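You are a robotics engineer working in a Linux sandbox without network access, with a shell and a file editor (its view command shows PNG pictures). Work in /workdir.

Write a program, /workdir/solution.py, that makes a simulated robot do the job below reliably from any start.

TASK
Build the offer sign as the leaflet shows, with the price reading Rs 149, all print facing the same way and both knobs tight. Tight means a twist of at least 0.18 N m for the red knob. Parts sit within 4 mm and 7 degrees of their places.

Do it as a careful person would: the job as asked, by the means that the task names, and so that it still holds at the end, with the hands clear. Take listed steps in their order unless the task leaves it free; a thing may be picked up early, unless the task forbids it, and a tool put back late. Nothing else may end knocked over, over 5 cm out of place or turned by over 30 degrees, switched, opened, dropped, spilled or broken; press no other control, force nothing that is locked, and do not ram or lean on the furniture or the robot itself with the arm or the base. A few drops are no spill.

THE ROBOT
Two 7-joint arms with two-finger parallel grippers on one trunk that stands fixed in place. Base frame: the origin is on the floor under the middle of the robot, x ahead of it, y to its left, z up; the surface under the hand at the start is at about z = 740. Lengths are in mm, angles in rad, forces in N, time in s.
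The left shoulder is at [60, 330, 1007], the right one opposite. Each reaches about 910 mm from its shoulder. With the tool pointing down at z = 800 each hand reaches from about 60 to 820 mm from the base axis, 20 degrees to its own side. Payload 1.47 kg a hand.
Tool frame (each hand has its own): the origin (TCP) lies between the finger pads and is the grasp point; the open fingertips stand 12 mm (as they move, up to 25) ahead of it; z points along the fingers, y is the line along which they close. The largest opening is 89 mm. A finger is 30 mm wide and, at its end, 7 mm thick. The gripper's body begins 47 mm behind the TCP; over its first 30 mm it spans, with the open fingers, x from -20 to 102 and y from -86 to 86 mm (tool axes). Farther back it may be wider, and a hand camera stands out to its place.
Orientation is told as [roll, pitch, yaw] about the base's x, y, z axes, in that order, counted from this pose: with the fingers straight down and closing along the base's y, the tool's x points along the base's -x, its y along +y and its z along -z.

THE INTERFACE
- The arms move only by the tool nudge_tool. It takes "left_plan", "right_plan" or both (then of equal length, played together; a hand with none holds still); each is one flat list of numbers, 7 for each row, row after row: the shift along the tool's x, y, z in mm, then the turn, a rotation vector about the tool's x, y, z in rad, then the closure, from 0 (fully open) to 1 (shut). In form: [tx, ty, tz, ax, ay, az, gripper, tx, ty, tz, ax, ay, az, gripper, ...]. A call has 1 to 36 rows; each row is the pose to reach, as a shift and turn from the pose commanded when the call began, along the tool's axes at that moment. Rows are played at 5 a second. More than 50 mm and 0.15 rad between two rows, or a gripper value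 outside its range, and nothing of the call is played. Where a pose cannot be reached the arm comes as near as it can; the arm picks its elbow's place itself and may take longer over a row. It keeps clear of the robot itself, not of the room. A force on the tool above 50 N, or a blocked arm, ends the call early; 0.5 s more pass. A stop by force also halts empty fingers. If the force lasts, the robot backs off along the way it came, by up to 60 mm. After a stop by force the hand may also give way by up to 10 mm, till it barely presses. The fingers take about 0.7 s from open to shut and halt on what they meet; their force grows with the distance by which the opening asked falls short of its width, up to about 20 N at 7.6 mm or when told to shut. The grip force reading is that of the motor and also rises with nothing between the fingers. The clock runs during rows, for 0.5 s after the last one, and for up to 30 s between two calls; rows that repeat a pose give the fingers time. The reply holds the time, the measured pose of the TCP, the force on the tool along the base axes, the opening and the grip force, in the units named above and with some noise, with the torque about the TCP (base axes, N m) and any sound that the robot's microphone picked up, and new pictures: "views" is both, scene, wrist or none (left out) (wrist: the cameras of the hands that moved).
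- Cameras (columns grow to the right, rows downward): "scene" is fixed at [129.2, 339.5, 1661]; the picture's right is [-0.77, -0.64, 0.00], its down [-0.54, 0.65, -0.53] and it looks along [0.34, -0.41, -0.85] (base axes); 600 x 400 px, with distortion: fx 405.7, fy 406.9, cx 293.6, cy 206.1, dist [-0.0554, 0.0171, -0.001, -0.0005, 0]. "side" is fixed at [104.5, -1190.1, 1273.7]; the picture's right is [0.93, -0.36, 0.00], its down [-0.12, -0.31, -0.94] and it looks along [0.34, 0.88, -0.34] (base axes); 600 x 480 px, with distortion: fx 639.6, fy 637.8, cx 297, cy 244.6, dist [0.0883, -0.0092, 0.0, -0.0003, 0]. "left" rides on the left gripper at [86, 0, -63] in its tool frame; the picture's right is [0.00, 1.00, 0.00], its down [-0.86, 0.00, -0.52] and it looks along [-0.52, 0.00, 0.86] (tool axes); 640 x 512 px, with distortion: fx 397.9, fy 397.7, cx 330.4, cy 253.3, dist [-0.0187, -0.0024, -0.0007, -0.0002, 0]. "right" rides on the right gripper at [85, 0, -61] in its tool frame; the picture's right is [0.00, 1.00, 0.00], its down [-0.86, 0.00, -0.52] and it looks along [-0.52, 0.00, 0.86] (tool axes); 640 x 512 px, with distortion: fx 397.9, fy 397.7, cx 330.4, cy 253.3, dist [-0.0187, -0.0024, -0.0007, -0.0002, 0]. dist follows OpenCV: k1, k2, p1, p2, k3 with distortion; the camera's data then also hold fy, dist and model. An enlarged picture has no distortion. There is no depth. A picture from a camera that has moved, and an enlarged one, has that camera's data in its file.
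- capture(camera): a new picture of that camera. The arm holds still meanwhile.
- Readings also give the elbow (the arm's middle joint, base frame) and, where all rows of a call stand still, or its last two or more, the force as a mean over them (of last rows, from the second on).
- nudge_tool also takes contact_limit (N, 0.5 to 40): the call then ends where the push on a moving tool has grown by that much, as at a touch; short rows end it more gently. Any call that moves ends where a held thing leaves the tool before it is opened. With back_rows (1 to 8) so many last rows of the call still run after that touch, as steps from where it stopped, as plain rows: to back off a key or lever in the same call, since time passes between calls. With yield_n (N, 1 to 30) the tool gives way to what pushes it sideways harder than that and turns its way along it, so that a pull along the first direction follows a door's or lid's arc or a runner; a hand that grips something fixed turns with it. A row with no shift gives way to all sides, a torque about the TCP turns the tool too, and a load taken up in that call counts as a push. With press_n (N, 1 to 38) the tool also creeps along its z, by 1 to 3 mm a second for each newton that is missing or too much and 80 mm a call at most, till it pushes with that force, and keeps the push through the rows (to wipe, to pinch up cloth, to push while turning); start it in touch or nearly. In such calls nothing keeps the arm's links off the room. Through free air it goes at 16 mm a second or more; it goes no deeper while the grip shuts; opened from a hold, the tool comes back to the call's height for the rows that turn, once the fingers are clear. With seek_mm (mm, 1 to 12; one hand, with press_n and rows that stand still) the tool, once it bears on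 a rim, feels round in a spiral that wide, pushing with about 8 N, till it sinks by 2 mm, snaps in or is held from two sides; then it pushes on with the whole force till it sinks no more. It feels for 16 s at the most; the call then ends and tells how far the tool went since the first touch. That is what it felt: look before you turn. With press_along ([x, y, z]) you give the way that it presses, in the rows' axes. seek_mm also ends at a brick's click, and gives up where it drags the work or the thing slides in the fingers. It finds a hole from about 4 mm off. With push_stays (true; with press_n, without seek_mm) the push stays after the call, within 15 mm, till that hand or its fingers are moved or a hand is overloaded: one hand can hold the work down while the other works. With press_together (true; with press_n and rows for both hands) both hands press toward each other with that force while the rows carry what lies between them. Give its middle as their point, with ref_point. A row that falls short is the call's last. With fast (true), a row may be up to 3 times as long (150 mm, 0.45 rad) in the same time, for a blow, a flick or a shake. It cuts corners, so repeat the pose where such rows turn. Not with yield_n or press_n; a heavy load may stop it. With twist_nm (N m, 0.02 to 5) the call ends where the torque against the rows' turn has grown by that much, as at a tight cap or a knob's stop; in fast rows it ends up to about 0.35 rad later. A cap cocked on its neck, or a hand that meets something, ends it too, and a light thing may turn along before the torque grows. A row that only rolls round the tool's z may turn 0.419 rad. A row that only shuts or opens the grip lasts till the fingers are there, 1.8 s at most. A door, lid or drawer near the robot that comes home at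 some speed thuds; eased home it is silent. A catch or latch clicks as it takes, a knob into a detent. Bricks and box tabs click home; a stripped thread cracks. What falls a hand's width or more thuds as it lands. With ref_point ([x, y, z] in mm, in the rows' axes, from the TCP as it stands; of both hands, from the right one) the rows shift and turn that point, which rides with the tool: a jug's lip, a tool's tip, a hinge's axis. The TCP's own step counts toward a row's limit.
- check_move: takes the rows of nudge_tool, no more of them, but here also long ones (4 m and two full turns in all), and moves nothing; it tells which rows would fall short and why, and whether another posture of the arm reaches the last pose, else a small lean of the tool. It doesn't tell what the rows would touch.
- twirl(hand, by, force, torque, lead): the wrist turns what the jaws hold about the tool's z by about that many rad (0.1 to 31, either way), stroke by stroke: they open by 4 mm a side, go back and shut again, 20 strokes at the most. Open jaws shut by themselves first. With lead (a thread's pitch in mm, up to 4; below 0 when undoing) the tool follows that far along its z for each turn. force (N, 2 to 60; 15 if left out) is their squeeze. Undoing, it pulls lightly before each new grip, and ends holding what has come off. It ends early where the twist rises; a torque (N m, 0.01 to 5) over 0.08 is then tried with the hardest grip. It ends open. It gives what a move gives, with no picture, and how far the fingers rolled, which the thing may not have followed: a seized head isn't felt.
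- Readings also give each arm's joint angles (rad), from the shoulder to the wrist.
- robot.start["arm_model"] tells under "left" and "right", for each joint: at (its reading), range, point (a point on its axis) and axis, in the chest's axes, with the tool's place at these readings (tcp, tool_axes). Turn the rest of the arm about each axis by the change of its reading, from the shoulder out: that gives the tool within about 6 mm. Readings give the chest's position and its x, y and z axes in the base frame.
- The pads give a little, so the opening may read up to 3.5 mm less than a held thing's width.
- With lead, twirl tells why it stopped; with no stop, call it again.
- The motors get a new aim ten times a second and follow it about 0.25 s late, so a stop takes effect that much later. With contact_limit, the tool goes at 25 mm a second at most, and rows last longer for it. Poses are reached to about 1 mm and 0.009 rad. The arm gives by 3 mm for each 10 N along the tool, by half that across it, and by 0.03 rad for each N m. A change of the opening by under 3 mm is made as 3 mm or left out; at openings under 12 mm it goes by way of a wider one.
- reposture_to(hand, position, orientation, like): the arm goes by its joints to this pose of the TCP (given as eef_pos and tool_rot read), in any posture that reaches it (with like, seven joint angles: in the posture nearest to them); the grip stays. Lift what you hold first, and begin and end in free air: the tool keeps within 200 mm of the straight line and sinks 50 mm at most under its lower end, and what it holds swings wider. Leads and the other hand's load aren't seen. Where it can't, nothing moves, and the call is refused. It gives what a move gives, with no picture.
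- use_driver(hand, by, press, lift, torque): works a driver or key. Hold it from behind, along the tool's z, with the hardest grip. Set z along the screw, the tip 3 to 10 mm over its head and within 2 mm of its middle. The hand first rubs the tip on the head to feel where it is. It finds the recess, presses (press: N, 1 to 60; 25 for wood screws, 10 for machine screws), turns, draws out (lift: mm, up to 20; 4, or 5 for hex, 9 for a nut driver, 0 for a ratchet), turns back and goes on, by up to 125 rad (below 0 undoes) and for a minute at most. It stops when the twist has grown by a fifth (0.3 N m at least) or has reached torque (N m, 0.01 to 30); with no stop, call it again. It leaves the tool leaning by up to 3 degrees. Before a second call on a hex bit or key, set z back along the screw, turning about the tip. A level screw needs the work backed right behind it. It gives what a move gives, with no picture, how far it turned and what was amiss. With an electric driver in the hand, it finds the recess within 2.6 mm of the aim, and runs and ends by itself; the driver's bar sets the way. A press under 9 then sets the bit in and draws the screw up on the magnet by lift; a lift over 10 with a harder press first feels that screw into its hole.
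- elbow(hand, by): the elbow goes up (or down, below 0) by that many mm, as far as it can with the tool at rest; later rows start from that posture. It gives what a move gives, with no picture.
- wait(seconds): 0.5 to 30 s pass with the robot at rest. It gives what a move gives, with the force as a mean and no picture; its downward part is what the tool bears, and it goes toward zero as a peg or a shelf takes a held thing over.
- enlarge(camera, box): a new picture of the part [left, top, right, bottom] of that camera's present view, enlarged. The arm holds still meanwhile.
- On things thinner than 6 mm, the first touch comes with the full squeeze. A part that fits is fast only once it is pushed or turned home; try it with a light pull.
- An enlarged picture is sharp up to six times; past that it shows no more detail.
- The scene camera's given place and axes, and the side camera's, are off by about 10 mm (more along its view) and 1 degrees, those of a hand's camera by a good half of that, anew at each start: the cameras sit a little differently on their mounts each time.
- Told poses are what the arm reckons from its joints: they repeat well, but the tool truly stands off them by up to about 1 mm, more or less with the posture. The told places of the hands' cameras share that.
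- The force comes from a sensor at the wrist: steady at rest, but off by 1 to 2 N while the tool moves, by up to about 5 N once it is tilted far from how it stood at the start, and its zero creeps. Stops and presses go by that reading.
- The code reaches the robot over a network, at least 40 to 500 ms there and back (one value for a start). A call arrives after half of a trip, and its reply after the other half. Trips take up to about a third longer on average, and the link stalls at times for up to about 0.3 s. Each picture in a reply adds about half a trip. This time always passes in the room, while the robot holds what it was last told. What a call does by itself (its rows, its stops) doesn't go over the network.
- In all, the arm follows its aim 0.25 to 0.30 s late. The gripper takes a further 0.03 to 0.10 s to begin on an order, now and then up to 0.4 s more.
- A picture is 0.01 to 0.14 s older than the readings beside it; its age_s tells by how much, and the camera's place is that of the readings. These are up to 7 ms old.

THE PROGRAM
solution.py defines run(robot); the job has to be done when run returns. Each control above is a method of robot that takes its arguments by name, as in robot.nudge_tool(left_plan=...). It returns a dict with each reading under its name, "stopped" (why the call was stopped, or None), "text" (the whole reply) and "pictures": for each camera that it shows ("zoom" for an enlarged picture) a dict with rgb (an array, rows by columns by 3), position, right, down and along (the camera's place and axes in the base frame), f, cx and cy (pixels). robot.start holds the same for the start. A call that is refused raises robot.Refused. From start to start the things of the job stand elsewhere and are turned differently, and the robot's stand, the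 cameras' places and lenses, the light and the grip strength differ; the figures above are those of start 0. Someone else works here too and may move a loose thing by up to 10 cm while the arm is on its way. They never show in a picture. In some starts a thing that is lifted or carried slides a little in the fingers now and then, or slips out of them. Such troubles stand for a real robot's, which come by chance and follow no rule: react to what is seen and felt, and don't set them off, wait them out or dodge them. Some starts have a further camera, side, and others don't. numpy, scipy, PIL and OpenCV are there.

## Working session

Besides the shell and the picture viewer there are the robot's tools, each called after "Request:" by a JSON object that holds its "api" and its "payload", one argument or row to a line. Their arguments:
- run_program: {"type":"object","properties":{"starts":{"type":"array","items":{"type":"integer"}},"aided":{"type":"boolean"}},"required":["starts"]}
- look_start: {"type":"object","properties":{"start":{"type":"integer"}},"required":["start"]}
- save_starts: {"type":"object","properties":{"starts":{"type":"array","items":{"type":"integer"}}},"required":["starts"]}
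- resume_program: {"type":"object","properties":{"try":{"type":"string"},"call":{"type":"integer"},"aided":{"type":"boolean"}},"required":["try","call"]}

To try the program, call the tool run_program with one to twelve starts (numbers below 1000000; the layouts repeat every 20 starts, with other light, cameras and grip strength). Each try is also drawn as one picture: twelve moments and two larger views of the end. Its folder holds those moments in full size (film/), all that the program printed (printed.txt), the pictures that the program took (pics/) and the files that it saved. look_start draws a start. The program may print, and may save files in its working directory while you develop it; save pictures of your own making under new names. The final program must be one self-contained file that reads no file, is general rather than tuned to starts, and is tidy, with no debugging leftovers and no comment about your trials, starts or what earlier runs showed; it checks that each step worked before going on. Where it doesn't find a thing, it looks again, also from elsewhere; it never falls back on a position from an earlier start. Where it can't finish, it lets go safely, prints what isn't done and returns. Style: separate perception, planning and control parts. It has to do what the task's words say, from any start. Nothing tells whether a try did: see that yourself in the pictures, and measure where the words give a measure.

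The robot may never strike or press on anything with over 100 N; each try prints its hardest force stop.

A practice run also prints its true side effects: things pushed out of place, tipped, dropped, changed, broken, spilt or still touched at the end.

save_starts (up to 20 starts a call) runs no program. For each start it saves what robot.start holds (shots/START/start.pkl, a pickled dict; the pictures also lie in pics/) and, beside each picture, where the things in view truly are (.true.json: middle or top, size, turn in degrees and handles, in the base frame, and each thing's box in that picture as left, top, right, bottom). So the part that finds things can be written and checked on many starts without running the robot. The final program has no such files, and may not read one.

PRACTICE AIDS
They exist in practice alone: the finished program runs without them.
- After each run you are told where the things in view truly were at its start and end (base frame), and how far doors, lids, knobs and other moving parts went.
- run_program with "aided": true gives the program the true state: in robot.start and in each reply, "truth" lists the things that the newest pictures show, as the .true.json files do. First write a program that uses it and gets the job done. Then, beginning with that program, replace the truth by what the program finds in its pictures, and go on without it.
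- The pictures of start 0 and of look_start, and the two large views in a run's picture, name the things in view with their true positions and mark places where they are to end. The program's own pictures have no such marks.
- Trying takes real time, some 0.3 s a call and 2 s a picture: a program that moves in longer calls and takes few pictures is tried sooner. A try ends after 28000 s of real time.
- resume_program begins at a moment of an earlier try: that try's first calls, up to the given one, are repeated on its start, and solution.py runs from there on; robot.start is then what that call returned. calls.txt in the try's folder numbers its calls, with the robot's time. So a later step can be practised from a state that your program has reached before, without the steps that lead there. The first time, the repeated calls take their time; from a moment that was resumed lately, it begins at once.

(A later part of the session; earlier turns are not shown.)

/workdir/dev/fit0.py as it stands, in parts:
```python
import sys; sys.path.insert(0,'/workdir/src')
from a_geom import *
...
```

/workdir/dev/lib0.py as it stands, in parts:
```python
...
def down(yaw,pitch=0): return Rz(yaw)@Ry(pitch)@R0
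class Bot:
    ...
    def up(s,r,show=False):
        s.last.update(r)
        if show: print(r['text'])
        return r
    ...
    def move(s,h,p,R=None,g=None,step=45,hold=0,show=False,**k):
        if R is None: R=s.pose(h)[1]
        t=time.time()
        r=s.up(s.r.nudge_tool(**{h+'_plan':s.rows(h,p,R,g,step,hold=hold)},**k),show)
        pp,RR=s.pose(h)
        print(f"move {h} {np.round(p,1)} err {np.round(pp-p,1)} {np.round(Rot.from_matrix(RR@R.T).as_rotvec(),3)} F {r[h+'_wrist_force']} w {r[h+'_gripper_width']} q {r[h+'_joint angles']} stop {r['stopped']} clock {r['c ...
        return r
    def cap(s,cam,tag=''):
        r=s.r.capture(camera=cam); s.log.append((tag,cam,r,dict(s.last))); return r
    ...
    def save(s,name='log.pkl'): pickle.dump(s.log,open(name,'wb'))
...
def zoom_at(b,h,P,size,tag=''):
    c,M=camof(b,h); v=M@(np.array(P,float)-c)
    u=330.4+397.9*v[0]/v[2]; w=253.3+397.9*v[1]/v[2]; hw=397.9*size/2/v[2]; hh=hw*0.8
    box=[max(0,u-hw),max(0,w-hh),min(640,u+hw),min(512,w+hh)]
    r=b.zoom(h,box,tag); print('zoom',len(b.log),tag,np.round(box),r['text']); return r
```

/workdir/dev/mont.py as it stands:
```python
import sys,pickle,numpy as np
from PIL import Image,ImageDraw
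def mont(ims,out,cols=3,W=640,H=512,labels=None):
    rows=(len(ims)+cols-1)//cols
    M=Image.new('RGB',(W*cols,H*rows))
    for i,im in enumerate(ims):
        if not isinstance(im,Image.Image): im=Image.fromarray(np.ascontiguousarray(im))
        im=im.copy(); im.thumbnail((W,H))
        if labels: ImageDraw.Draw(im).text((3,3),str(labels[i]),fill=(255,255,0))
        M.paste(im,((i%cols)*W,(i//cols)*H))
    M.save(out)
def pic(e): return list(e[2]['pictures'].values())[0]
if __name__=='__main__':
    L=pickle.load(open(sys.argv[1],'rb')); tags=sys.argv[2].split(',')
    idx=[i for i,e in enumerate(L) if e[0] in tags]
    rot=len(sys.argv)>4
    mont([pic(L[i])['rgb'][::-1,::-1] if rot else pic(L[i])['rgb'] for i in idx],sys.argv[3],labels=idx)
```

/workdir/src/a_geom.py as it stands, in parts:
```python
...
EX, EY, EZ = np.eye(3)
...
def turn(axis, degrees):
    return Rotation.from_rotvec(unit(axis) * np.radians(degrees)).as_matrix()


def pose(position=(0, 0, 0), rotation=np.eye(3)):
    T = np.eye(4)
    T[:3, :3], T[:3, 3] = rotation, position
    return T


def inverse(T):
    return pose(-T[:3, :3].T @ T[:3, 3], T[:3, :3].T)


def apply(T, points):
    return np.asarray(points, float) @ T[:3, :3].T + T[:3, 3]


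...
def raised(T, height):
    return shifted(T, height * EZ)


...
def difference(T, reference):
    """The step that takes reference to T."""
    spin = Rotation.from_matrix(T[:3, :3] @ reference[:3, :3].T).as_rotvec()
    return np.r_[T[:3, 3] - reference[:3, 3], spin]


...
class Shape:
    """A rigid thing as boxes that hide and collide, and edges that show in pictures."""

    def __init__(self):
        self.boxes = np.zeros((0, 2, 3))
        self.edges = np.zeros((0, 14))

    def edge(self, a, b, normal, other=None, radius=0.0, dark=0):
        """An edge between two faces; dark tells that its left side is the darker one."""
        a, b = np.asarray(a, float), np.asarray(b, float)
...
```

View /tmp/a.png

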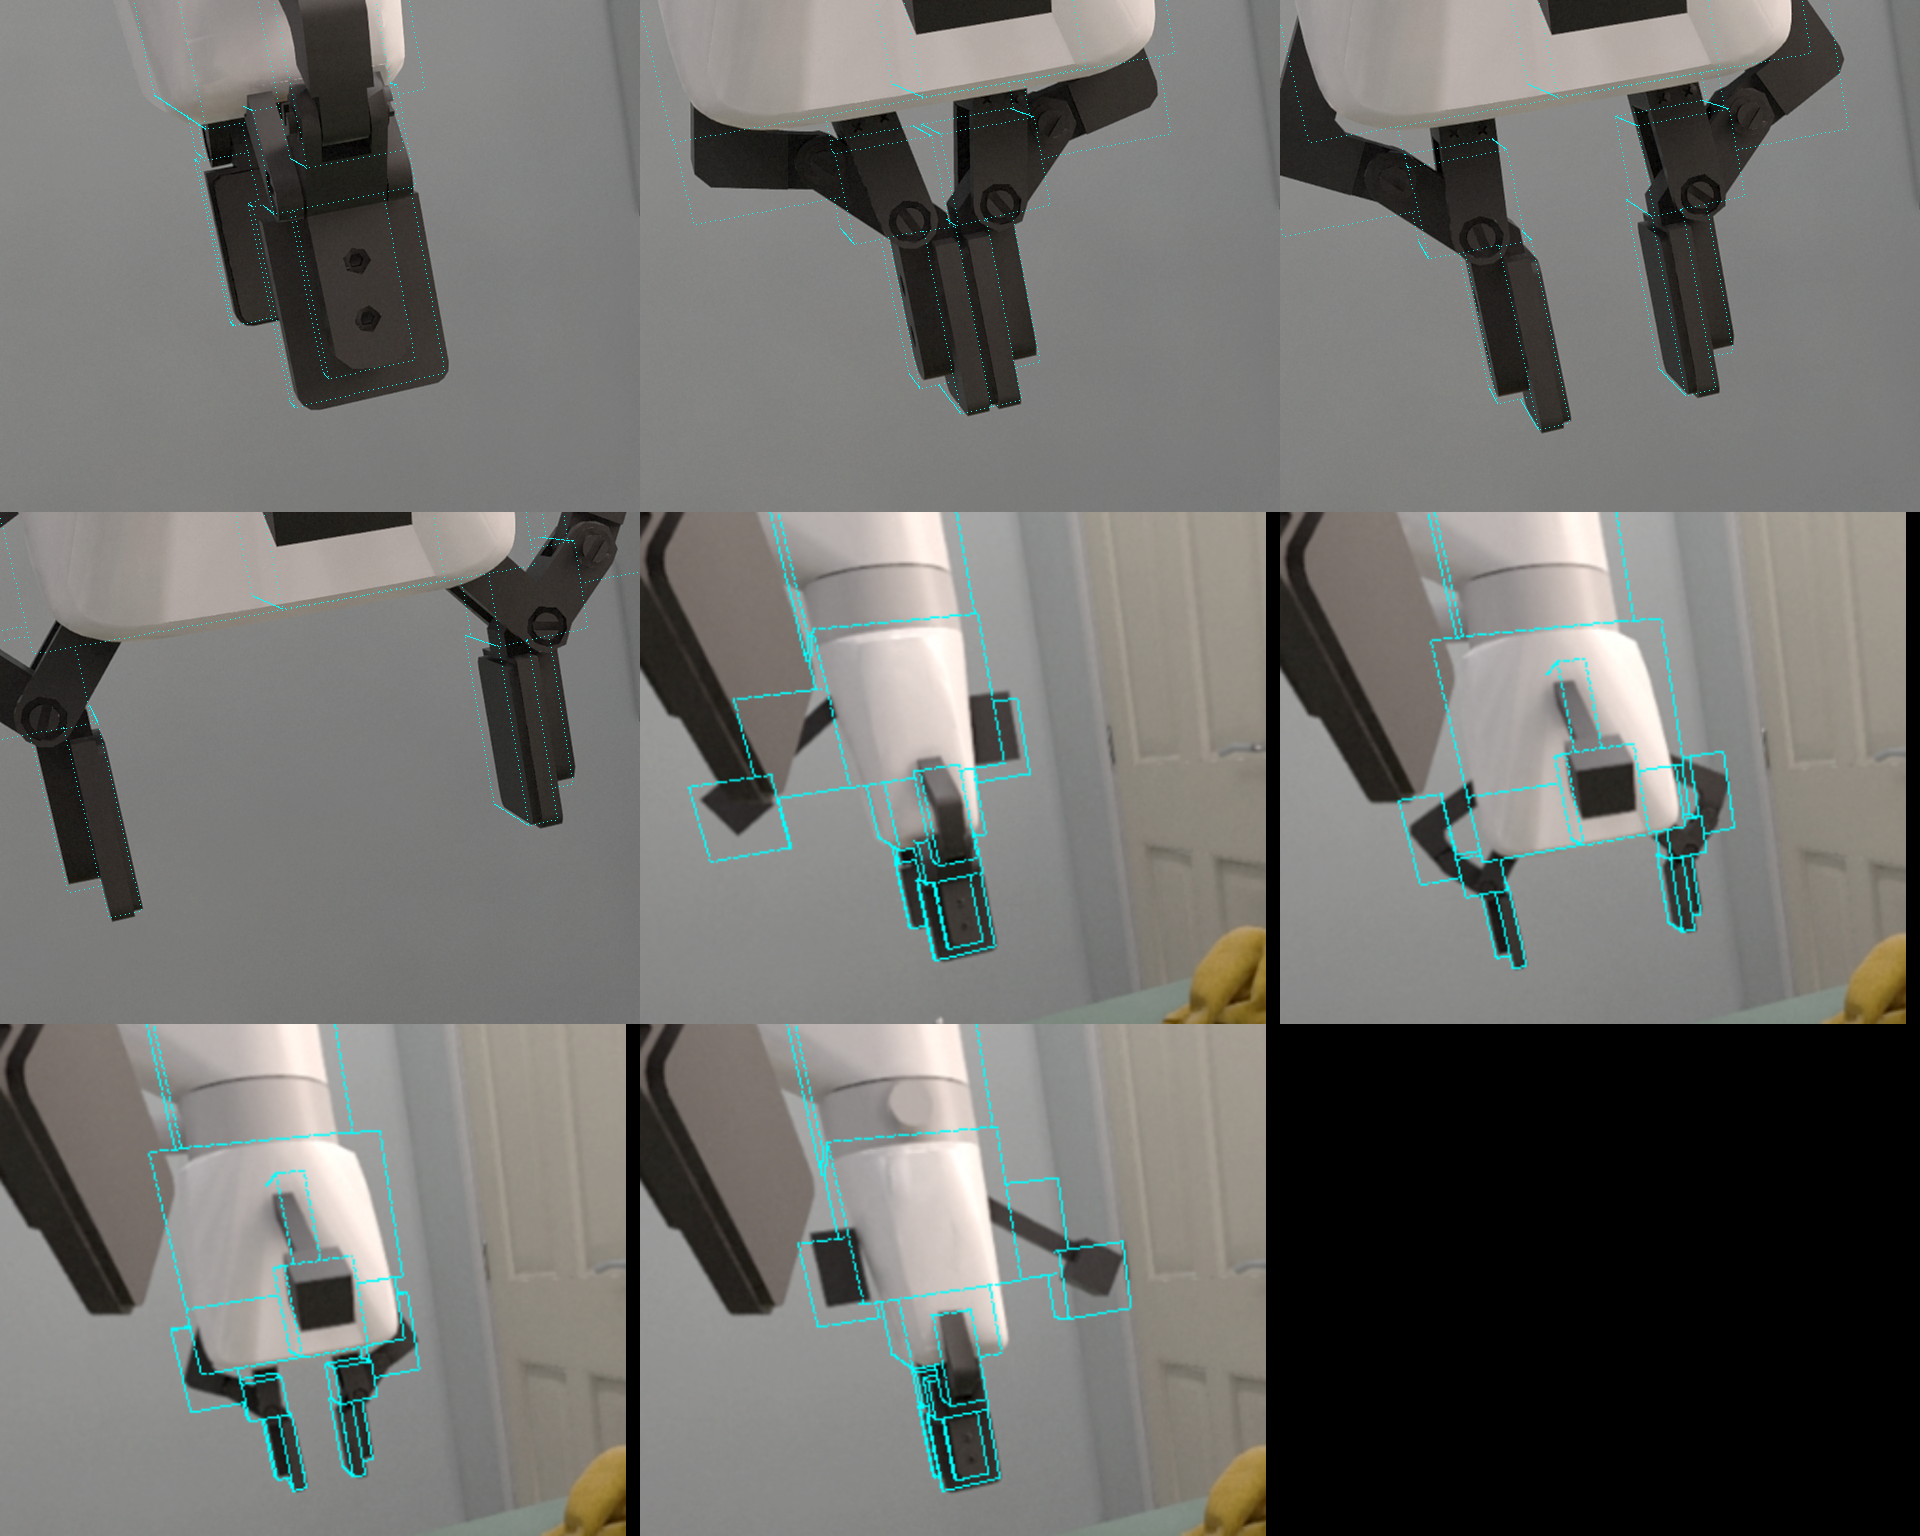

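```bash
cd /workdir; cat > dev/lib1.py <<'E'
import sys; sys.path.insert(0,'/workdir/src')
from lib0 import *
from a_geom import pose,inverse,apply,turn,EX,EY,EZ,raised,shifted,difference
def tip(w): return np.sqrt(55**2-(w/2-9)**2)-29.7
class Bot2(Bot):
    def __init__(s,robot):
        super().__init__(robot); s.cmd={h:s.T(h) for h in ('left','right')}
        for h in s.g: s.g[h]=0. if s.last[h+'_gripper_width']>85 else (1. if s.last[h+'_gripper_force']>5 else 1-s.last[h+'_gripper_width']/88.7)
    def T(s,h): return pose(*s.pose(h))
    def go(s,h,*Ts,w=None,step=45,astep=0.14,hold=0,show=False,quiet=False,**k):
        if w is not None: s.g[h]=float(np.clip(1-w/88.7,0,1))
        rows=[]; A=s.cmd[h]; Ci=inverse(A)
        if not Ts: Ts=[A]
        for B in Ts:
            d=difference(B,A); n=int(max(1,np.ceil(np.linalg.norm(d[:3])/step),np.ceil(np.linalg.norm(d[3:])/astep)))
            for i in range(1,n+1):
                P=Ci@pose(A[:3,3]+d[:3]*i/n,Rot.from_rotvec(d[3:]*i/n).as_matrix()@A[:3,:3])
                rows.append(list(P[:3,3])+list(Rot.from_matrix(P[:3,:3]).as_rotvec())+[s.g[h]])
            A=B
        rows+=[rows[-1]]*hold
        t=time.time(); r=s.up(s.r.nudge_tool(**{h+'_plan':[float(v) for x in rows for v in x]},**k),show)
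        s.cmd[h]=s.T(h) if r['stopped'] or 'press_n' in k else A
        s.rep(h,A,r,t); return r
    def rep(s,h,A,r,t):
        e=difference(s.T(h),A)
        std=('clock','left_','right_','chest','stopped','text','pictures','truth','left joints','right joints')
        ex={k:v for k,v in r.items() if not k.startswith(std)}
        print(f"{h[0]} {np.round(A[:3,3],1)} e {np.round(e[:3],1)} {np.round(e[3:],3)} F {r[h+'_wrist_force']} M {r[h+'_wrist_torque']} w {r[h+'_gripper_width']} {r[h+'_gripper_force']} q7 {r[h+'_joint angles'][6]} t {r['clock']}/{time.time()-t:.1f}", r['stopped'] or '', ex or '')
def D(p,yaw,pitch=0): return pose(p,down(yaw,pitch))
E
cat > solution.py <<'E'
import os,sys
sys.path.insert(0,'/workdir/dev')
from lib1 import *
np.set_printoptions(suppress=True)
def run(robot):
    b=Bot2(robot); h='left'
    F=pose([440.07,-48.28,740.16],turn(EZ,-147.13))
    b.go(h,D([440,180,980],92),w=40)
    for d in ([0,0,0],[0,0,0],[.3,0,0],[.6,0,0],[1,0,0],[.5,0,0],[0,0,0],[0,.5,0],[0,1,0],[0,0,-1]):
        b.go(h,D(np.array([440,180,980.])+d,92))
    for (x,y,yaw),sx in (((439.96,180.08,92.1),-100),((370.03,177.16,92.8),100)):
        z=746.3+135-35+tip(12)
        b.go(h,D([x,y,980],yaw),w=40)
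        b.go(h,D([x,y,z],yaw),hold=1)
        b.go(h,w=0,hold=2)
        b.go(h,D([x,y,z+60],yaw),hold=3); b.cap(h,'a')
        s=apply(F,[sx,0,12]); z2=z-746.3+s[2]
        b.go(h,D([x,y,z+170],yaw),D([s[0],s[1],z2+160],122.87),D([s[0],s[1],z2+28],122.87),hold=2)
        b.cap(h,'a'); zoom_at(b,h,s+[0,0,25],80,'a')
        b.go(h,D([s[0],s[1],z2-3],122.87),contact_limit=6,step=5,show=sx<0)
        b.go(h,hold=3)
        b.go(h,w=40,hold=2)
        b.go(h,D([s[0],s[1],z2+70],122.87)); zoom_at(b,h,s+[0,0,80],150,'a')
    b.save()
E
```

```text
(no output)
```

Request:
{"api": "run_program", "payload": {
  "starts": [0]
}}

```text
start 0: the program ran to its end; ended at 49 s after 37 calls; force stops 0; side effects: none; picture: runs/006_start0/film.png
truly, at the start (base frame, mm): sign foot middle [439.0, -47.0, 757.0], turned -147.0 degrees; sign post middle [369.0, 179.0, 824.0], turned -88.0 degrees; sign post middle [439.0, 182.0, 824.0], turned -88.0 degrees; red price rail middle [536.0, 315.0, 761.0], turned -170.0 degrees; rupee price block middle [426.0, -318.0, 781.0], turned -89.0 degrees; one price block middle [499.0, -242.0, 781.0], turned -89.0 degrees; four price block middle [502.0, -386.0, 781.0], turned -89.0 degrees; nine price block middle [424.0, -243.0, 781.0], turned -89.0 degrees; black top rail middle [436.0, 252.0, 768.0], turned 2.0 degrees; offer poster middle [573.0, -313.0, 781.0], turned -89.0 degrees; red knob middle [368.0, -276.0, 754.0], turned 91.0 degrees; red knob middle [369.0, -356.0, 754.0], turned 91.0 degrees; seven price block middle [427.0, -390.0, 781.0], turned -89.0 degrees; five price block middle [501.0, -314.0, 781.0], turned -89.0 degrees; price block tray middle [466.0, -314.0, 752.0], turned -89.0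 degrees; sign frame tray middle [435.0, 257.0, 754.0], turned -88.0 degrees
truly, at the end (base frame, mm): sign foot middle [439.0, -47.0, 757.0], turned -147.0 degrees; sign post middle [355.0, -101.0, 830.0], turned -58.0 degrees; sign post middle [523.0, 8.0, 830.0], turned -57.0 degrees; red price rail middle [536.0, 315.0, 761.0], turned -170.0 degrees; rupee price block middle [426.0, -318.0, 781.0], turned -89.0 degrees; one price block middle [499.0, -242.0, 781.0], turned -89.0 degrees; four price block middle [502.0, -386.0, 781.0], turned -89.0 degrees; nine price block middle [424.0, -243.0, 781.0], turned -89.0 degrees; black top rail middle [436.0, 251.0, 768.0], turned 2.0 degrees; offer poster middle [573.0, -313.0, 781.0], turned -89.0 degrees; red knob middle [368.0, -276.0, 754.0], turned 91.0 degrees; red knob middle [369.0, -356.0, 754.0], turned 91.0 degrees; seven price block middle [427.0, -390.0, 781.0], turned -89.0 degrees; five price block middle [501.0, -314.0, 781.0], turned -89.0 degrees; price block tray middle [466.0, -314.0, 752.0], turned -89.0 degrees; sign frame tray middle [436.0, 256.0, 754.0], turned -87.0 degrees
3.1, 1248.2]
left joints allow a turn about the tool's z of: [3.316, -4.014]
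chest position: [-0.2, -0.3, 1006.9]
chest axes: [[1.0, 0.0, 0.0], [0.0, 1.0, 0.0], [0.0, 0.0, 1.0]]
stopped in row 7 (left hand): the force on the tool changed by as much as was asked; the commanded pose now lies on the row's line, as far along as the tool got
l [524.1   6.  874.4] e [ 0.3 -0.2  3.7] [ 0.002 -0.003  0.001] F [0.0, 0.2, 0.6] M [0.01, 0.08, 0.0] w 12.1 19.8 q7 -0.38 t 25.1/3.3 stopped in row 7 (left hand): the force on the tool changed by as much as was asked; the commanded pose now lies on the row's line, as far along as the tool got 
l [524.4   5.8 878.1] e [0. 0. 0.] [0. 0. 0.] F [-0.4, -0.2, 0.2] M [0.04, 0.0, 0.01] w 12.1 19.9 q7 -0.38 t 26.6/1.9  
l [524.4   5.8 878.1] e [0. 0. 0.] [0. 0. 0.] F [-0.1, 0.2, 0.3] M [-0.02, -0.03, 0.01] w 40.0 0.2 q7 -0.38 t 28.4/1.8  
l [524.1   6.  947.4] e [-0.3  0.5 -0.3] [-0.    -0.004  0.001] F [-0.1, -0.2, 0.1] M [0.04, 0.0, 0.0] w 40.0 0.1 q7 -0.38 t 29.7/1.7  
zoom 4 a [179.  94. 484. 338.] 2.09 times; it has an f, cx and cy of its own
l [370.  177.2 980. ] e [ 0.3  0.6 -0.2] [-0.007  0.002 -0.002] F [0.2, 0.0, 0.0] M [0.02, 0.03, 0.01] w 40.0 0.1 q7 -1.054 t 32.0/1.8  
l [370.  177.2 871.5] e [-0.5  0.9  0.1] [-0.005  0.003 -0.002] F [-0.1, 0.0, 0.0] M [0.0, -0.01, 0.01] w 40.0 0.0 q7 -1.059 t 33.6/1.0  
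l [370.  177.2 871.5] e [-0.5  0.9  0.1] [-0.005  0.002 -0.002] F [0.2, 0.1, -0.1] M [0.0, 0.01, 0.02] w 12.1 20.2 q7 -1.059 t 35.3/2.0  
l [370.  177.2 931.5] e [0.1 0.6 0.5] [-0.002  0.002 -0.002] F [-0.3, -0.2, -0.5] M [0.03, -0.04, -0.01] w 12.1 19.8 q7 -1.052 t 37.1/2.1  
l [ 356.1 -102.6  905.4] e [-0.7  0.8  0.2] [-0.003 -0.002 -0.006] F [-0.2, 0.0, -0.5] M [0.01, -0.03, 0.0] w 12.1 19.5 q7 0.038 t 41.1/4.4  
zoom 7 a [253. 143. 407. 266.] 4.15 times; it has an f, cx and cy of its own
l [ 356.1 -102.6  874.4] e [-0.4 -0.1  3. ] [-0.002 -0.001 -0.006] F [-1.0, 1.0, 4.1] M [0.13, 0.07, 0.03] w 12.1 19.6 q7 0.051 t 43.8/2.6  
l [ 356.1 -102.6  874.4] e [-0.4 -0.1  3. ] [-0.002 -0.001 -0.006] F [-1.0, 1.2, 4.0] M [0.09, 0.07, 0.02] w 12.1 20.1 q7 0.051 t 45.4/1.7  
l [ 356.1 -102.6  874.4] e [-0.4 -0.1  3. ] [-0.002 -0.001 -0.006] F [-0.1, 0.0, 0.0] M [0.01, -0.01, 0.01] w 40.0 0.1 q7 0.051 t 47.4/1.9  
l [ 356.1 -102.6  947.4] e [-0.3 -0.1  1.3] [-0.003 -0.002 -0.006] F [0.3, 0.3, 0.2] M [-0.04, 0.06, 0.0] w 40.0 0.1 q7 0.023 t 48.5/1.4  
zoom 8 a [179.  95. 481. 337.] 2.10 times; it has an f, cx and cy of its own
```

```bash
cd /workdir; cat runs/006_start0/printed.txt | cut -c1-400; python3 dev/mont.py runs/006_start0/log.pkl a /tmp/a.png
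```

```text
l [440. 180. 980.] e [ 0.1  0.2 -0.2] [-0.     0.001  0.001] F [0.3, -0.1, 0.2] M [0.02, 0.04, -0.01] w 40.0 0.0 q7 -1.141 t 3.1/2.1  
l [440. 180. 980.] e [ 0.   0.2 -0.1] [ 0.002  0.002 -0.002] F [0.1, 0.0, -0.1] M [0.01, 0.01, 0.0] w 40.0 0.0 q7 -1.143 t 4.0/0.6  
l [440. 180. 980.] e [ 0.   0.2 -0.1] [ 0.002  0.002 -0.002] F [0.1, 0.0, 0.1] M [0.0, 0.02, 0.0] w 40.0 0.1 q7 -1.143 t 5.0/0.6  
l [440.3 180.  980. ] e [-0.3  0.2 -0.1] [ 0.002  0.002 -0.002] F [0.2, 0.0, 0.3] M [0.01, 0.02, 0.0] w 40.0 0.0 q7 -1.143 t 5.9/0.7  
l [440.6 180.  980. ] e [-0.6  0.2 -0.1] [ 0.002  0.002 -0.002] F [0.0, -0.1, 0.1] M [0.02, 0.0, 0.01] w 40.0 0.1 q7 -1.143 t 6.9/0.9  
l [441. 180. 980.] e [0.5 0.  0. ] [-0.     0.002 -0.002] F [-0.2, 0.0, 0.1] M [0.01, -0.02, 0.0] w 40.0 0.0 q7 -1.145 t 7.8/0.7  
l [440.5 180.  980. ] e [1. 0. 0.] [ 0.002  0.002 -0.002] F [0.0, 0.0, 0.2] M [0.0, 0.01, 0.0] w 40.0 0.1 q7 -1.145 t 8.7/0.7  
l [440. 180. 980.] e [0.  0.3 0. ] [ 0.002  0.002 -0.002] F [-0.2, 0.0, 0.2] M [0.03, -0.03, 0.0] w 40.0 0.0 q7 -1.143 t 9.7/0.7  
l [440.  180.5 980. ] e [ 0.1 -0.2  0.1] [ 0.002  0.002 -0.002] F [0.0, 0.1, 0.1] M [0.01, 0.01, -0.01] w 40.0 0.0 q7 -1.143 t 10.6/0.6  
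l [440. 181. 980.] e [0.3 0.9 0.1] [0.002 0.002 0.   ] F [-0.1, -0.2, 0.2] M [0.05, -0.03, 0.0] w 40.0 0.1 q7 -1.147 t 11.5/0.7  
l [440. 180. 979.] e [ 0.   0.1 -0.2] [ 0.002  0.002 -0.002] F [0.0, -0.1, -0.1] M [0.02, 0.0, 0.01] w 40.0 0.2 q7 -1.143 t 12.5/0.9  
l [440.  180.1 980. ] e [-0.1 -0.1  0.1] [-0.     0.002 -0.003] F [-0.1, 0.0, 0.2] M [0.01, 0.0, 0.02] w 40.0 0.1 q7 -1.143 t 13.4/0.7  
l [440.  180.1 871.5] e [ 0.   0.  -0.2] [ 0.002  0.002 -0.003] F [0.0, -0.1, 0.1] M [0.02, 0.0, -0.01] w 40.0 0.0 q7 -1.155 t 14.9/1.1  
l [440.  180.1 871.5] e [-0.2 -0.1  0.5] [ 0.002  0.002 -0.003] F [-0.3, -0.1, 0.2] M [0.05, 0.0, -0.01] w 12.1 20.3 q7 -1.155 t 16.7/2.0  
l [440.  180.1 931.5] e [ 0.2 -0.5  0.2] [ 0.002  0.002 -0.003] F [0.1, -0.3, -0.8] M [0.05, 0.02, 0.0] w 12.1 19.6 q7 -1.147 t 18.4/2.3  
l [524.1   6.  905.4] e [ 0.4  0.1 -0.4] [-0.    -0.004  0.001] F [0.1, 0.0, -0.6] M [0.02, 0.02, 0.0] w 12.1 20.3 q7 -0.382 t 22.0/4.7  
zoom 3 a [255. 145. 409. 268.] 4.15 times; it has an f, cx and cy of its own
clock: 25.1
left_eef_pos: [524.4, 5.8, 878.1]
left_tool_rot: [-0.003, 0.0, 2.145]
left_wrist_force: [0.0, 0.2, 0.6]
left_wrist_torque: [0.01, 0.08, 0.0]
left_gripper_width: 12.1
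left_gripper_force: 19.8
left_joint angles: [0.6, 0.407, 0.01, 1.768, -0.009, 0.967, -0.38]
left_elbow: [195.0, 237.0, 1255.0]
right_eef_pos: [439.2, -352.6, 1000.9]
right_tool_rot: [0.0, -0.002, 0.002]
right_wrist_force: [0.0, 0.1, 0.3]
right_wrist_torque: [-0.02, -0.01, 0.0]
right_gripper_width: 88.7
right_gripper_force: 0.1
right_joint angles: [1.201, -0.709, -0.993, 2.232, -0.59, 1.382, -2.679]
right_elbow: [40.1, -503.1, 1248.2]
left joints allow a turn about the tool's z of: [3.316, -4.014]
chest position: [-0.2, -0.3, 1006.9]
chest axes: [[1.0, 0.0, 0.0], [0.0, 1.0, 0.0], [0.0, 0.0, 1.0]]
stopped in row 7 (left hand): the force on the tool changed by as much as was asked; the commanded pose now lies on the row's line, as far along as the tool got
l [524.1   6.  874.4] e [ 0.3 -0.2  3.7] [ 0.002 -0.003  0.001] F [0.0, 0.2, 0.6] M [0.01, 0.08, 0.0] w 12.1 19.8 q7 -0.38 t 25.1/3.3 stopped in row 7 (left hand): the force on the tool changed by as much as was asked; the commanded pose now lies on the row's line, as far along as the tool got 
l [524.4   5.8 878.1] e [0. 0. 0.] [0. 0. 0.] F [-0.4, -0.2, 0.2] M [0.04, 0.0, 0.01] w 12.1 19.9 q7 -0.38 t 26.6/1.9  
l [524.4   5.8 878.1] e [0. 0. 0.] [0. 0. 0.] F [-0.1, 0.2, 0.3] M [-0.02, -0.03, 0.01] w 40.0 0.2 q7 -0.38 t 28.4/1.8  
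l [524.1   6.  947.4] e [-0.3  0.5 -0.3] [-0.    -0.004  0.001] F [-0.1, -0.2, 0.1] M [0.04, 0.0, 0.0] w 40.0 0.1 q7 -0.38 t 29.7/1.7  
zoom 4 a [179.  94. 484. 338.] 2.09 times; it has an f, cx and cy of its own
l [370.  177.2 980. ] e [ 0.3  0.6 -0.2] [-0.007  0.002 -0.002] F [0.2, 0.0, 0.0] M [0.02, 0.03, 0.01] w 40.0 0.1 q7 -1.054 t 32.0/1.8  
l [370.  177.2 871.5] e [-0.5  0.9  0.1] [-0.005  0.003 -0.002] F [-0.1, 0.0, 0.0] M [0.0, -0.01, 0.01] w 40.0 0.0 q7 -1.059 t 33.6/1.0  
l [370.  177.2 871.5] e [-0.5  0.9  0.1] [-0.005  0.002 -0.002] F [0.2, 0.1, -0.1] M [0.0, 0.01, 0.02] w 12.1 20.2 q7 -1.059 t 35.3/2.0  
l [370.  177.2 931.5] e [0.1 0.6 0.5] [-0.002  0.002 -0.002] F [-0.3, -0.2, -0.5] M [0.03, -0.04, -0.01] w 12.1 19.8 q7 -1.052 t 37.1/2.1  
l [ 356.1 -102.6  905.4] e [-0.7  0.8  0.2] [-0.003 -0.002 -0.006] F [-0.2, 0.0, -0.5] M [0.01, -0.03, 0.0] w 12.1 19.5 q7 0.038 t 41.1/4.4  
zoom 7 a [253. 143. 407. 266.] 4.15 times; it has an f, cx and cy of its own
l [ 356.1 -102.6  874.4] e [-0.4 -0.1  3. ] [-0.002 -0.001 -0.006] F [-1.0, 1.0, 4.1] M [0.13, 0.07, 0.03] w 12.1 19.6 q7 0.051 t 43.8/2.6  
l [ 356.1 -102.6  874.4] e [-0.4 -0.1  3. ] [-0.002 -0.001 -0.006] F [-1.0, 1.2, 4.0] M [0.09, 0.07, 0.02] w 12.1 20.1 q7 0.051 t 45.4/1.7  
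l [ 356.1 -102.6  874.4] e [-0.4 -0.1  3. ] [-0.002 -0.001 -0.006] F [-0.1, 0.0, 0.0] M [0.01, -0.01, 0.01] w 40.0 0.1 q7 0.051 t 47.4/1.9  
l [ 356.1 -102.6  947.4] e [-0.3 -0.1  1.3] [-0.003 -0.002 -0.006] F [0.3, 0.3, 0.2] M [-0.04, 0.06, 0.0] w 40.0 0.1 q7 0.023 t 48.5/1.4  
zoom 8 a [179.  95. 481. 337.] 2.10 times; it has an f, cx and cy of its own
```

View /tmp/a.png

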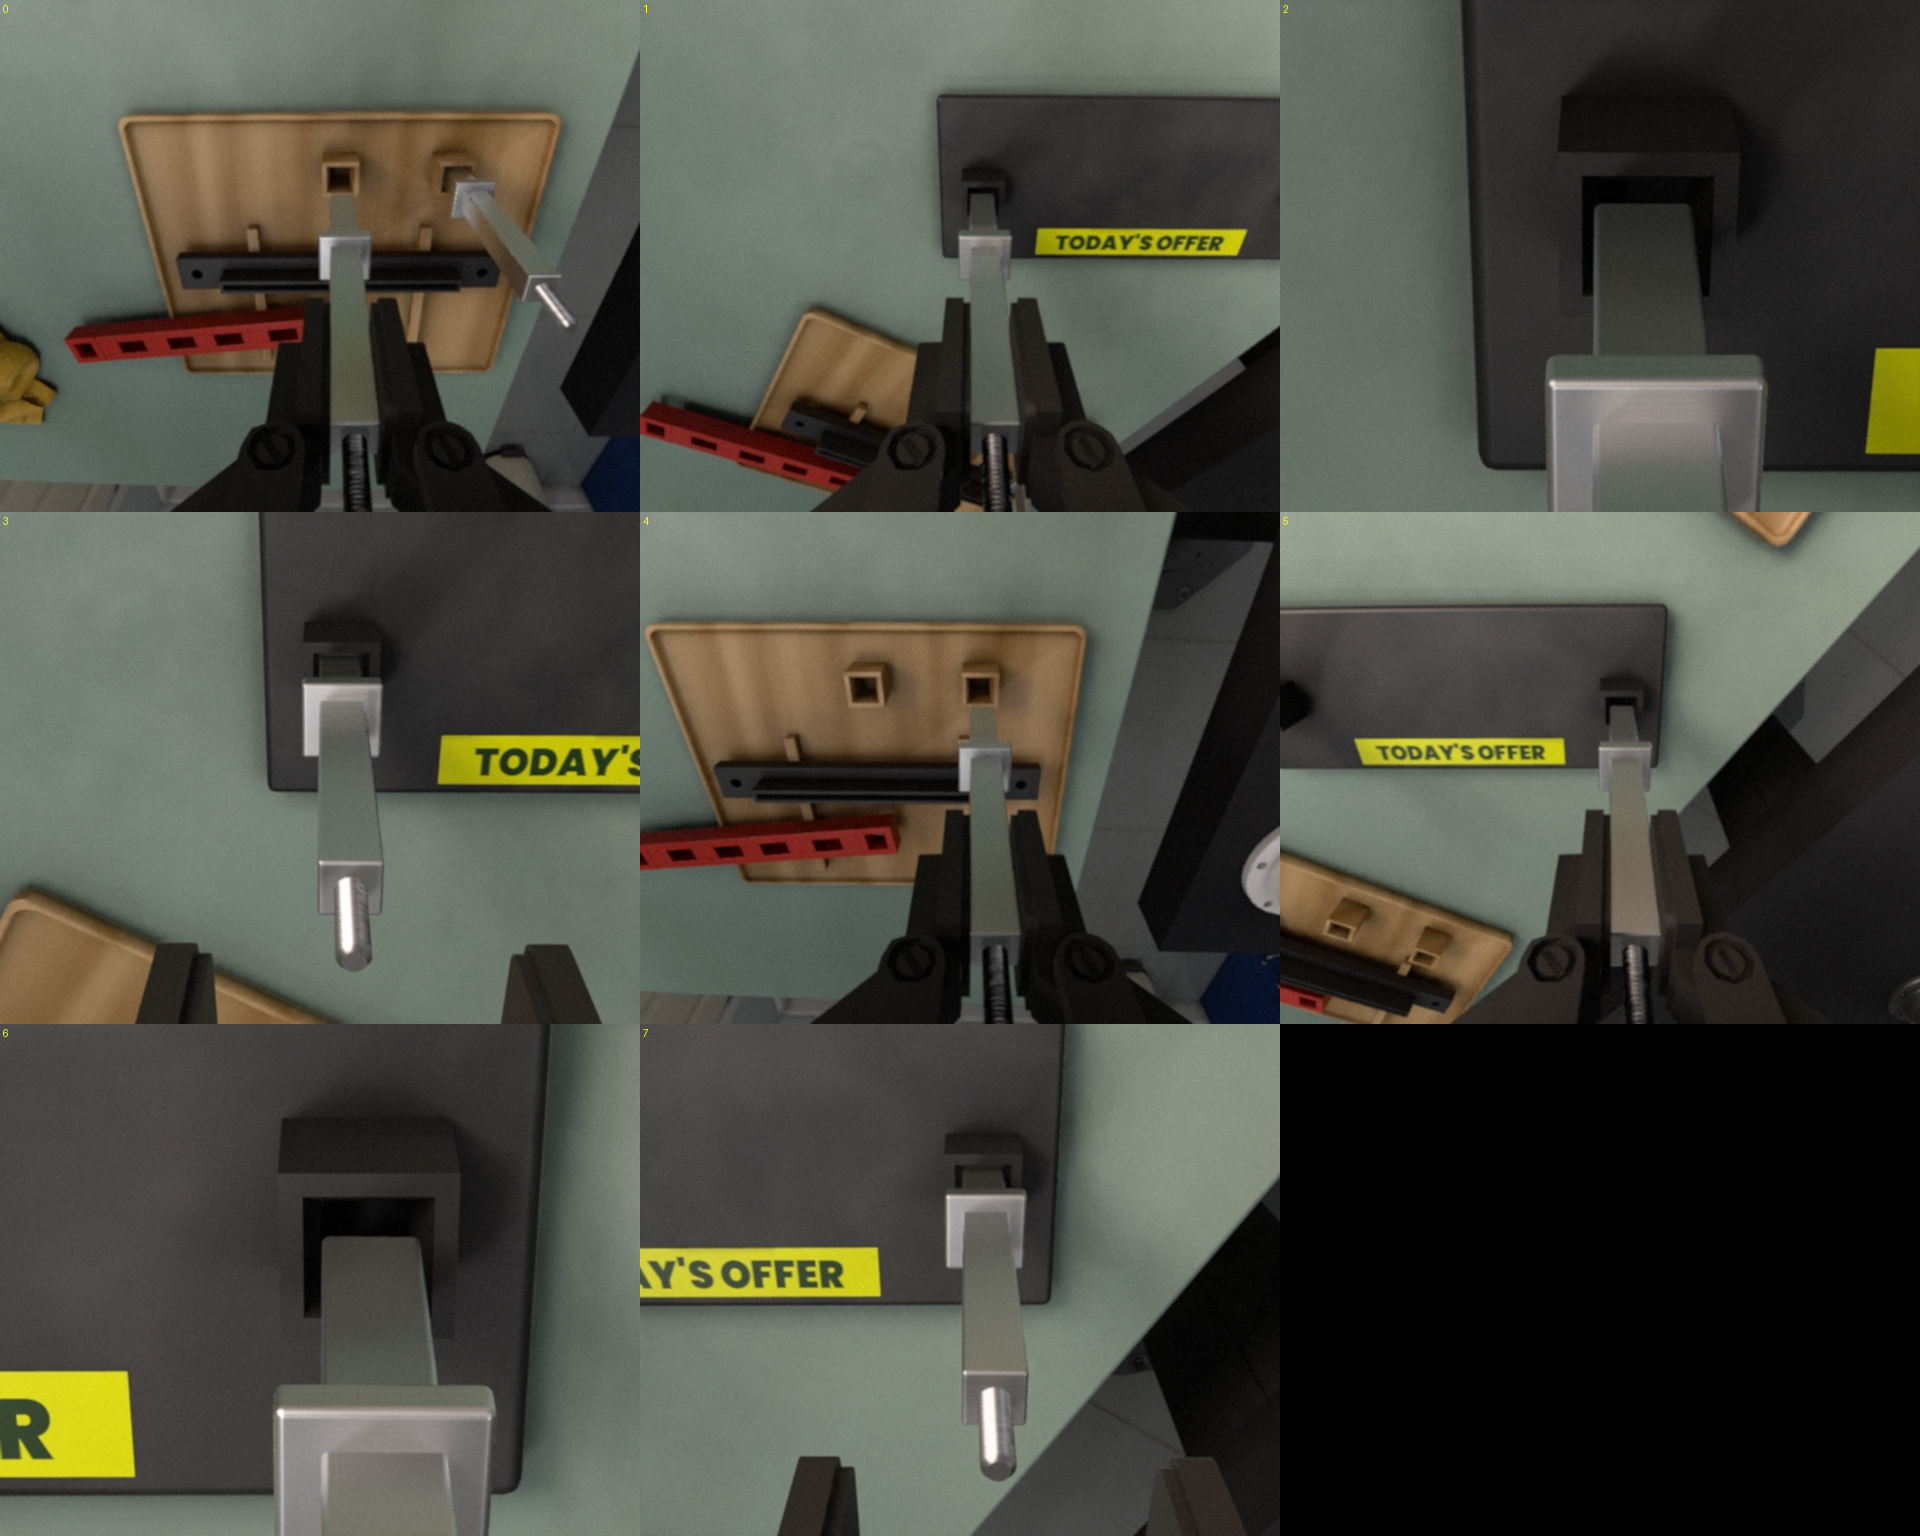

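```bash
cd /workdir; python3 - <<'E'
s=open('dev/lib1.py').read()
s=s.replace("""        ex={k:v for k,v in r.items() if not k.startswith(std)}
""","""        ex=[l for l in r['text'].split('\\n') if not l.startswith(std) or l.startswith('stopped')]
""").replace("r['stopped'] or '', ex or '')","ex or '')")
open('dev/lib1.py','w').write(s)
E
cat > solution.py <<'E'
import os,sys
sys.path.insert(0,'/workdir/dev')
from lib1 import *
np.set_printoptions(suppress=True)
def run(robot):
    print(robot.start.keys())
    b=Bot2(robot) if 'left_eef_pos' in robot.start else None
    if b is None:
        robot.start.update(robot.wait(seconds=0.5)); b=Bot2(robot)
    h='left'
    F=pose([440.07,-48.28,740.16],turn(EZ,-147.13))
    Red=pose([537.9,313.2,752.8],Rot.from_euler('xyz',[-0.32,-2.48,-169.4],degrees=True).as_matrix())
    G=D([20,0,3+tip(26)],0)
    b.go(h,raised(b.T(h),60),raised(Red@G,230),w=45)
    b.go(h,raised(Red@G,50)); b.go(h,Red@G,contact_limit=5)
    b.go(h,w=0,hold=2); b.go(h,raised(Red@G,220),hold=2); b.cap(h,'a')
    P=F@pose([0,0,66.6])@G
    b.go(h,raised(P,130),raised(P,106),hold=1); b.cap(h,'a'); zoom_at(b,h,apply(F,[100,0,175]),70,'a')
    b.go(h,raised(P,-2),contact_limit=5,step=5); b.cap(h,'a')
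    b.go(h,w=45,hold=2); b.go(h,raised(P,150)); b.cap(h,'a')
    b.go(h,D([400,300,1050],120))
    h='right'; F=pose([439.2,-47.6,739.8],turn(EZ,-147.1))
    for (x,y,yaw),px in (((501.25,-387.03,-89.5),19.4),((425.37,-318.78,-89.4),-59.7),((499.46,-242.71,-89.1),-18.6),((424.49,-243.64,-89.4),61.9)):
        B=pose([x,y,747.6],turn(EZ,yaw)); G=D([0,0,66-25+tip(20)],0)
        b.go(h,raised(B@G,170),w=40); b.go(h,B@G,hold=1); b.go(h,w=0,hold=2); b.go(h,raised(B@G,60),hold=2)
        P=F@pose([px,0,72.6])@G
        b.go(h,raised(B@G,180),raised(P,115),raised(P,15),hold=1); b.cap(h,'b')
        b.go(h,raised(P,-2),contact_limit=5,step=4); b.go(h,w=40,hold=2); b.go(h,raised(P,115)); b.cap(h,'b')
    b.save()
E
```

```text
(no output)
```

Request:
{"api": "resume_program", "payload": {
  "try": "006_start0",
  "call": 36
}}

```text
start 0: the program ran to its end; ended at 142 s after 55 calls; force stops 0; side effects: none; picture: runs/007_start0/film.png
truly, at the start (base frame, mm): sign foot middle [439.0, -47.0, 757.0], turned -147.0 degrees; sign post middle [369.0, 179.0, 824.0], turned -88.0 degrees; sign post middle [439.0, 182.0, 824.0], turned -88.0 degrees; red price rail middle [536.0, 315.0, 761.0], turned -170.0 degrees; rupee price block middle [426.0, -318.0, 781.0], turned -89.0 degrees; one price block middle [499.0, -242.0, 781.0], turned -89.0 degrees; four price block middle [502.0, -386.0, 781.0], turned -89.0 degrees; nine price block middle [424.0, -243.0, 781.0], turned -89.0 degrees; black top rail middle [436.0, 252.0, 768.0], turned 2.0 degrees; offer poster middle [573.0, -313.0, 781.0], turned -89.0 degrees; red knob middle [368.0, -276.0, 754.0], turned 91.0 degrees; red knob middle [369.0, -356.0, 754.0], turned 91.0 degrees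; seven price block middle [427.0, -390.0, 781.0], turned -89.0 degrees; five price block middle [501.0, -314.0, 781.0], turned -89.0 degrees; price block tray middle [466.0, -314.0, 752.0], turned -89.0 degrees; sign frame tray middle [435.0, 257.0, 754.0], turned -88.0 degrees
truly, at the end (base frame, mm): sign foot middle [439.0, -47.0, 757.0], turned -147.0 degrees; sign post middle [355.0, -101.0, 830.0], turned -57.0 degrees; sign post middle [523.0, 8.0, 830.0], turned -57.0 degrees; red price rail middle [439.0, -47.0, 815.0], turned -147.0 degrees; rupee price block middle [490.0, -15.0, 846.0], turned -147.0 degrees; one price block middle [456.0, -37.0, 846.0], turned -147.0 degrees; four price block middle [424.0, -57.0, 846.0], turned -147.0 degrees; nine price block middle [388.0, -80.0, 846.0], turned -147.0 degrees; black top rail middle [436.0, 251.0, 768.0], turned 2.0 degrees; offer poster middle [572.0, -313.0, 781.0], turned -89.0 degrees; red knob middle [367.0, -276.0, 754.0], turned 91.0 degrees; red knob middle [369.0, -356.0, 754.0], turned 91.0 degrees; sign frame tray middle [436.0, 256.0, 754.0], turned -87.0 degrees; five price block middle [500.0, -314.0, 781.0], turned -89.0 degrees; price block tray middle [465.0, -314.0, 752.0], turned -89.0 degrees; seven price block middle [426.0, -390.0, 781.0], turned -89.0 degrees
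-15.2 993.7] e [-0.  -0.  -0.4] [-0.001  0.002 -0.002] F [-0.1, 0.2, -0.4] M [-0.04, -0.01, 0.0] w 40.0 0.1 q7 -0.045 t 107.9/1.0 
r [ 499.5 -242.7  983.9] e [-0.3  0.3 -0.6] [ 0.002  0.002 -0.002] F [0.1, 0.1, -0.1] M [-0.02, 0.02, 0.0] w 40.0 0.0 q7 -1.309 t 110.5/1.6 
r [ 499.5 -242.7  813.9] e [-0.3 -0.8 -0.4] [-0.     0.004 -0.005] F [0.1, 0.2, -0.1] M [-0.01, 0.02, 0.01] w 40.0 0.1 q7 -1.59 t 112.3/1.3 
r [ 499.5 -242.7  813.9] e [-0.3 -0.8 -0.3] [-0.     0.002 -0.005] F [-0.1, 0.2, 0.0] M [-0.02, 0.0, 0.01] w 20.1 19.8 q7 -1.59 t 114.0/2.8 
r [ 499.5 -242.7  873.9] e [-0.2 -0.1 -0.3] [-0.     0.002 -0.005] F [0.2, 0.6, -0.5] M [-0.09, 0.03, 0.01] w 20.1 20.1 q7 -1.449 t 115.6/2.5 
r [454.8 -37.5 893.7] e [-0.2 -0.1 -0.5] [-0.003  0.001 -0.001] F [0.2, 0.4, -0.5] M [-0.06, 0.03, 0.0] w 20.1 20.2 q7 -0.028 t 119.3/4.6 
r [454.8 -37.5 876.7] e [-0.   0.1  2.1] [-0.002  0.003 -0.001] F [-0.4, 0.0, 0.3] M [-0.02, 0.03, 0.01] w 20.1 20.0 q7 -0.042 t 121.8/4.1 ["stopped in row 5 (right hand): the force on the tool changed by as much as was asked; the commanded pose now lies on the row's line, as far along as the tool got"]
r [454.8 -37.4 878.8] e [0.1 0.  0. ] [0. 0. 0.] F [-0.1, 0.0, -0.1] M [0.01, -0.01, 0.0] w 40.0 0.0 q7 -0.042 t 123.3/2.1 
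r [454.8 -37.5 993.7] e [-0.4 -0.3 -0.7] [ 0.002 -0.003 -0.001] F [-0.1, 0.0, -0.4] M [0.0, 0.0, 0.01] w 40.0 0.0 q7 0.038 t 124.6/1.0 
r [ 424.5 -243.6  983.9] e [ 0.1 -0.7 -1.4] [0.002 0.    0.005] F [0.3, -0.1, 0.0] M [0.01, 0.05, 0.0] w 40.0 0.0 q7 -1.066 t 127.3/1.7 
r [ 424.5 -243.6  813.9] e [ 0.3  0.  -0.9] [0.    0.    0.001] F [0.1, -0.2, 0.2] M [0.03, 0.03, 0.0] w 40.0 0.1 q7 -1.29 t 129.0/1.3 
r [ 424.5 -243.6  813.9] e [ 0.3  0.  -0.9] [0.    0.    0.001] F [0.2, -0.3, 0.2] M [0.05, 0.04, 0.0] w 20.1 19.5 q7 -1.29 t 130.7/2.8 
r [ 424.5 -243.6  873.9] e [ 0.5 -0.3 -0.6] [0.    0.    0.001] F [-0.1, 0.3, -0.2] M [-0.05, -0.01, 0.0] w 20.1 19.4 q7 -1.105 t 132.3/2.3 
r [387.2 -81.2 893.7] e [-0.4 -0.5 -0.6] [ 0.001 -0.008 -0.004] F [0.0, 0.1, 0.2] M [-0.02, 0.01, 0.0] w 20.1 19.5 q7 0.129 t 136.3/5.0 
r [387.2 -81.2 876.7] e [0.6 0.4 1.3] [ 0.003 -0.006 -0.004] F [-0.6, -0.3, 3.6] M [-0.07, 0.08, 0.01] w 20.1 19.7 q7 0.115 t 138.4/3.0 
r [387.2 -81.2 876.7] e [ 0.2  0.2 -0.5] [ 0.003 -0.006 -0.004] F [0.1, -0.1, -0.4] M [0.01, 0.02, 0.0] w 40.0 0.0 q7 0.113 t 139.9/1.8 
r [387.2 -81.2 993.7] e [-0.4 -0.1 -0.3] [ 0.004 -0.008 -0.004] F [-0.1, 0.2, -0.5] M [-0.03, 0.0, 0.0] w 40.0 0.1 q7 0.169 t 141.2/1.0
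```

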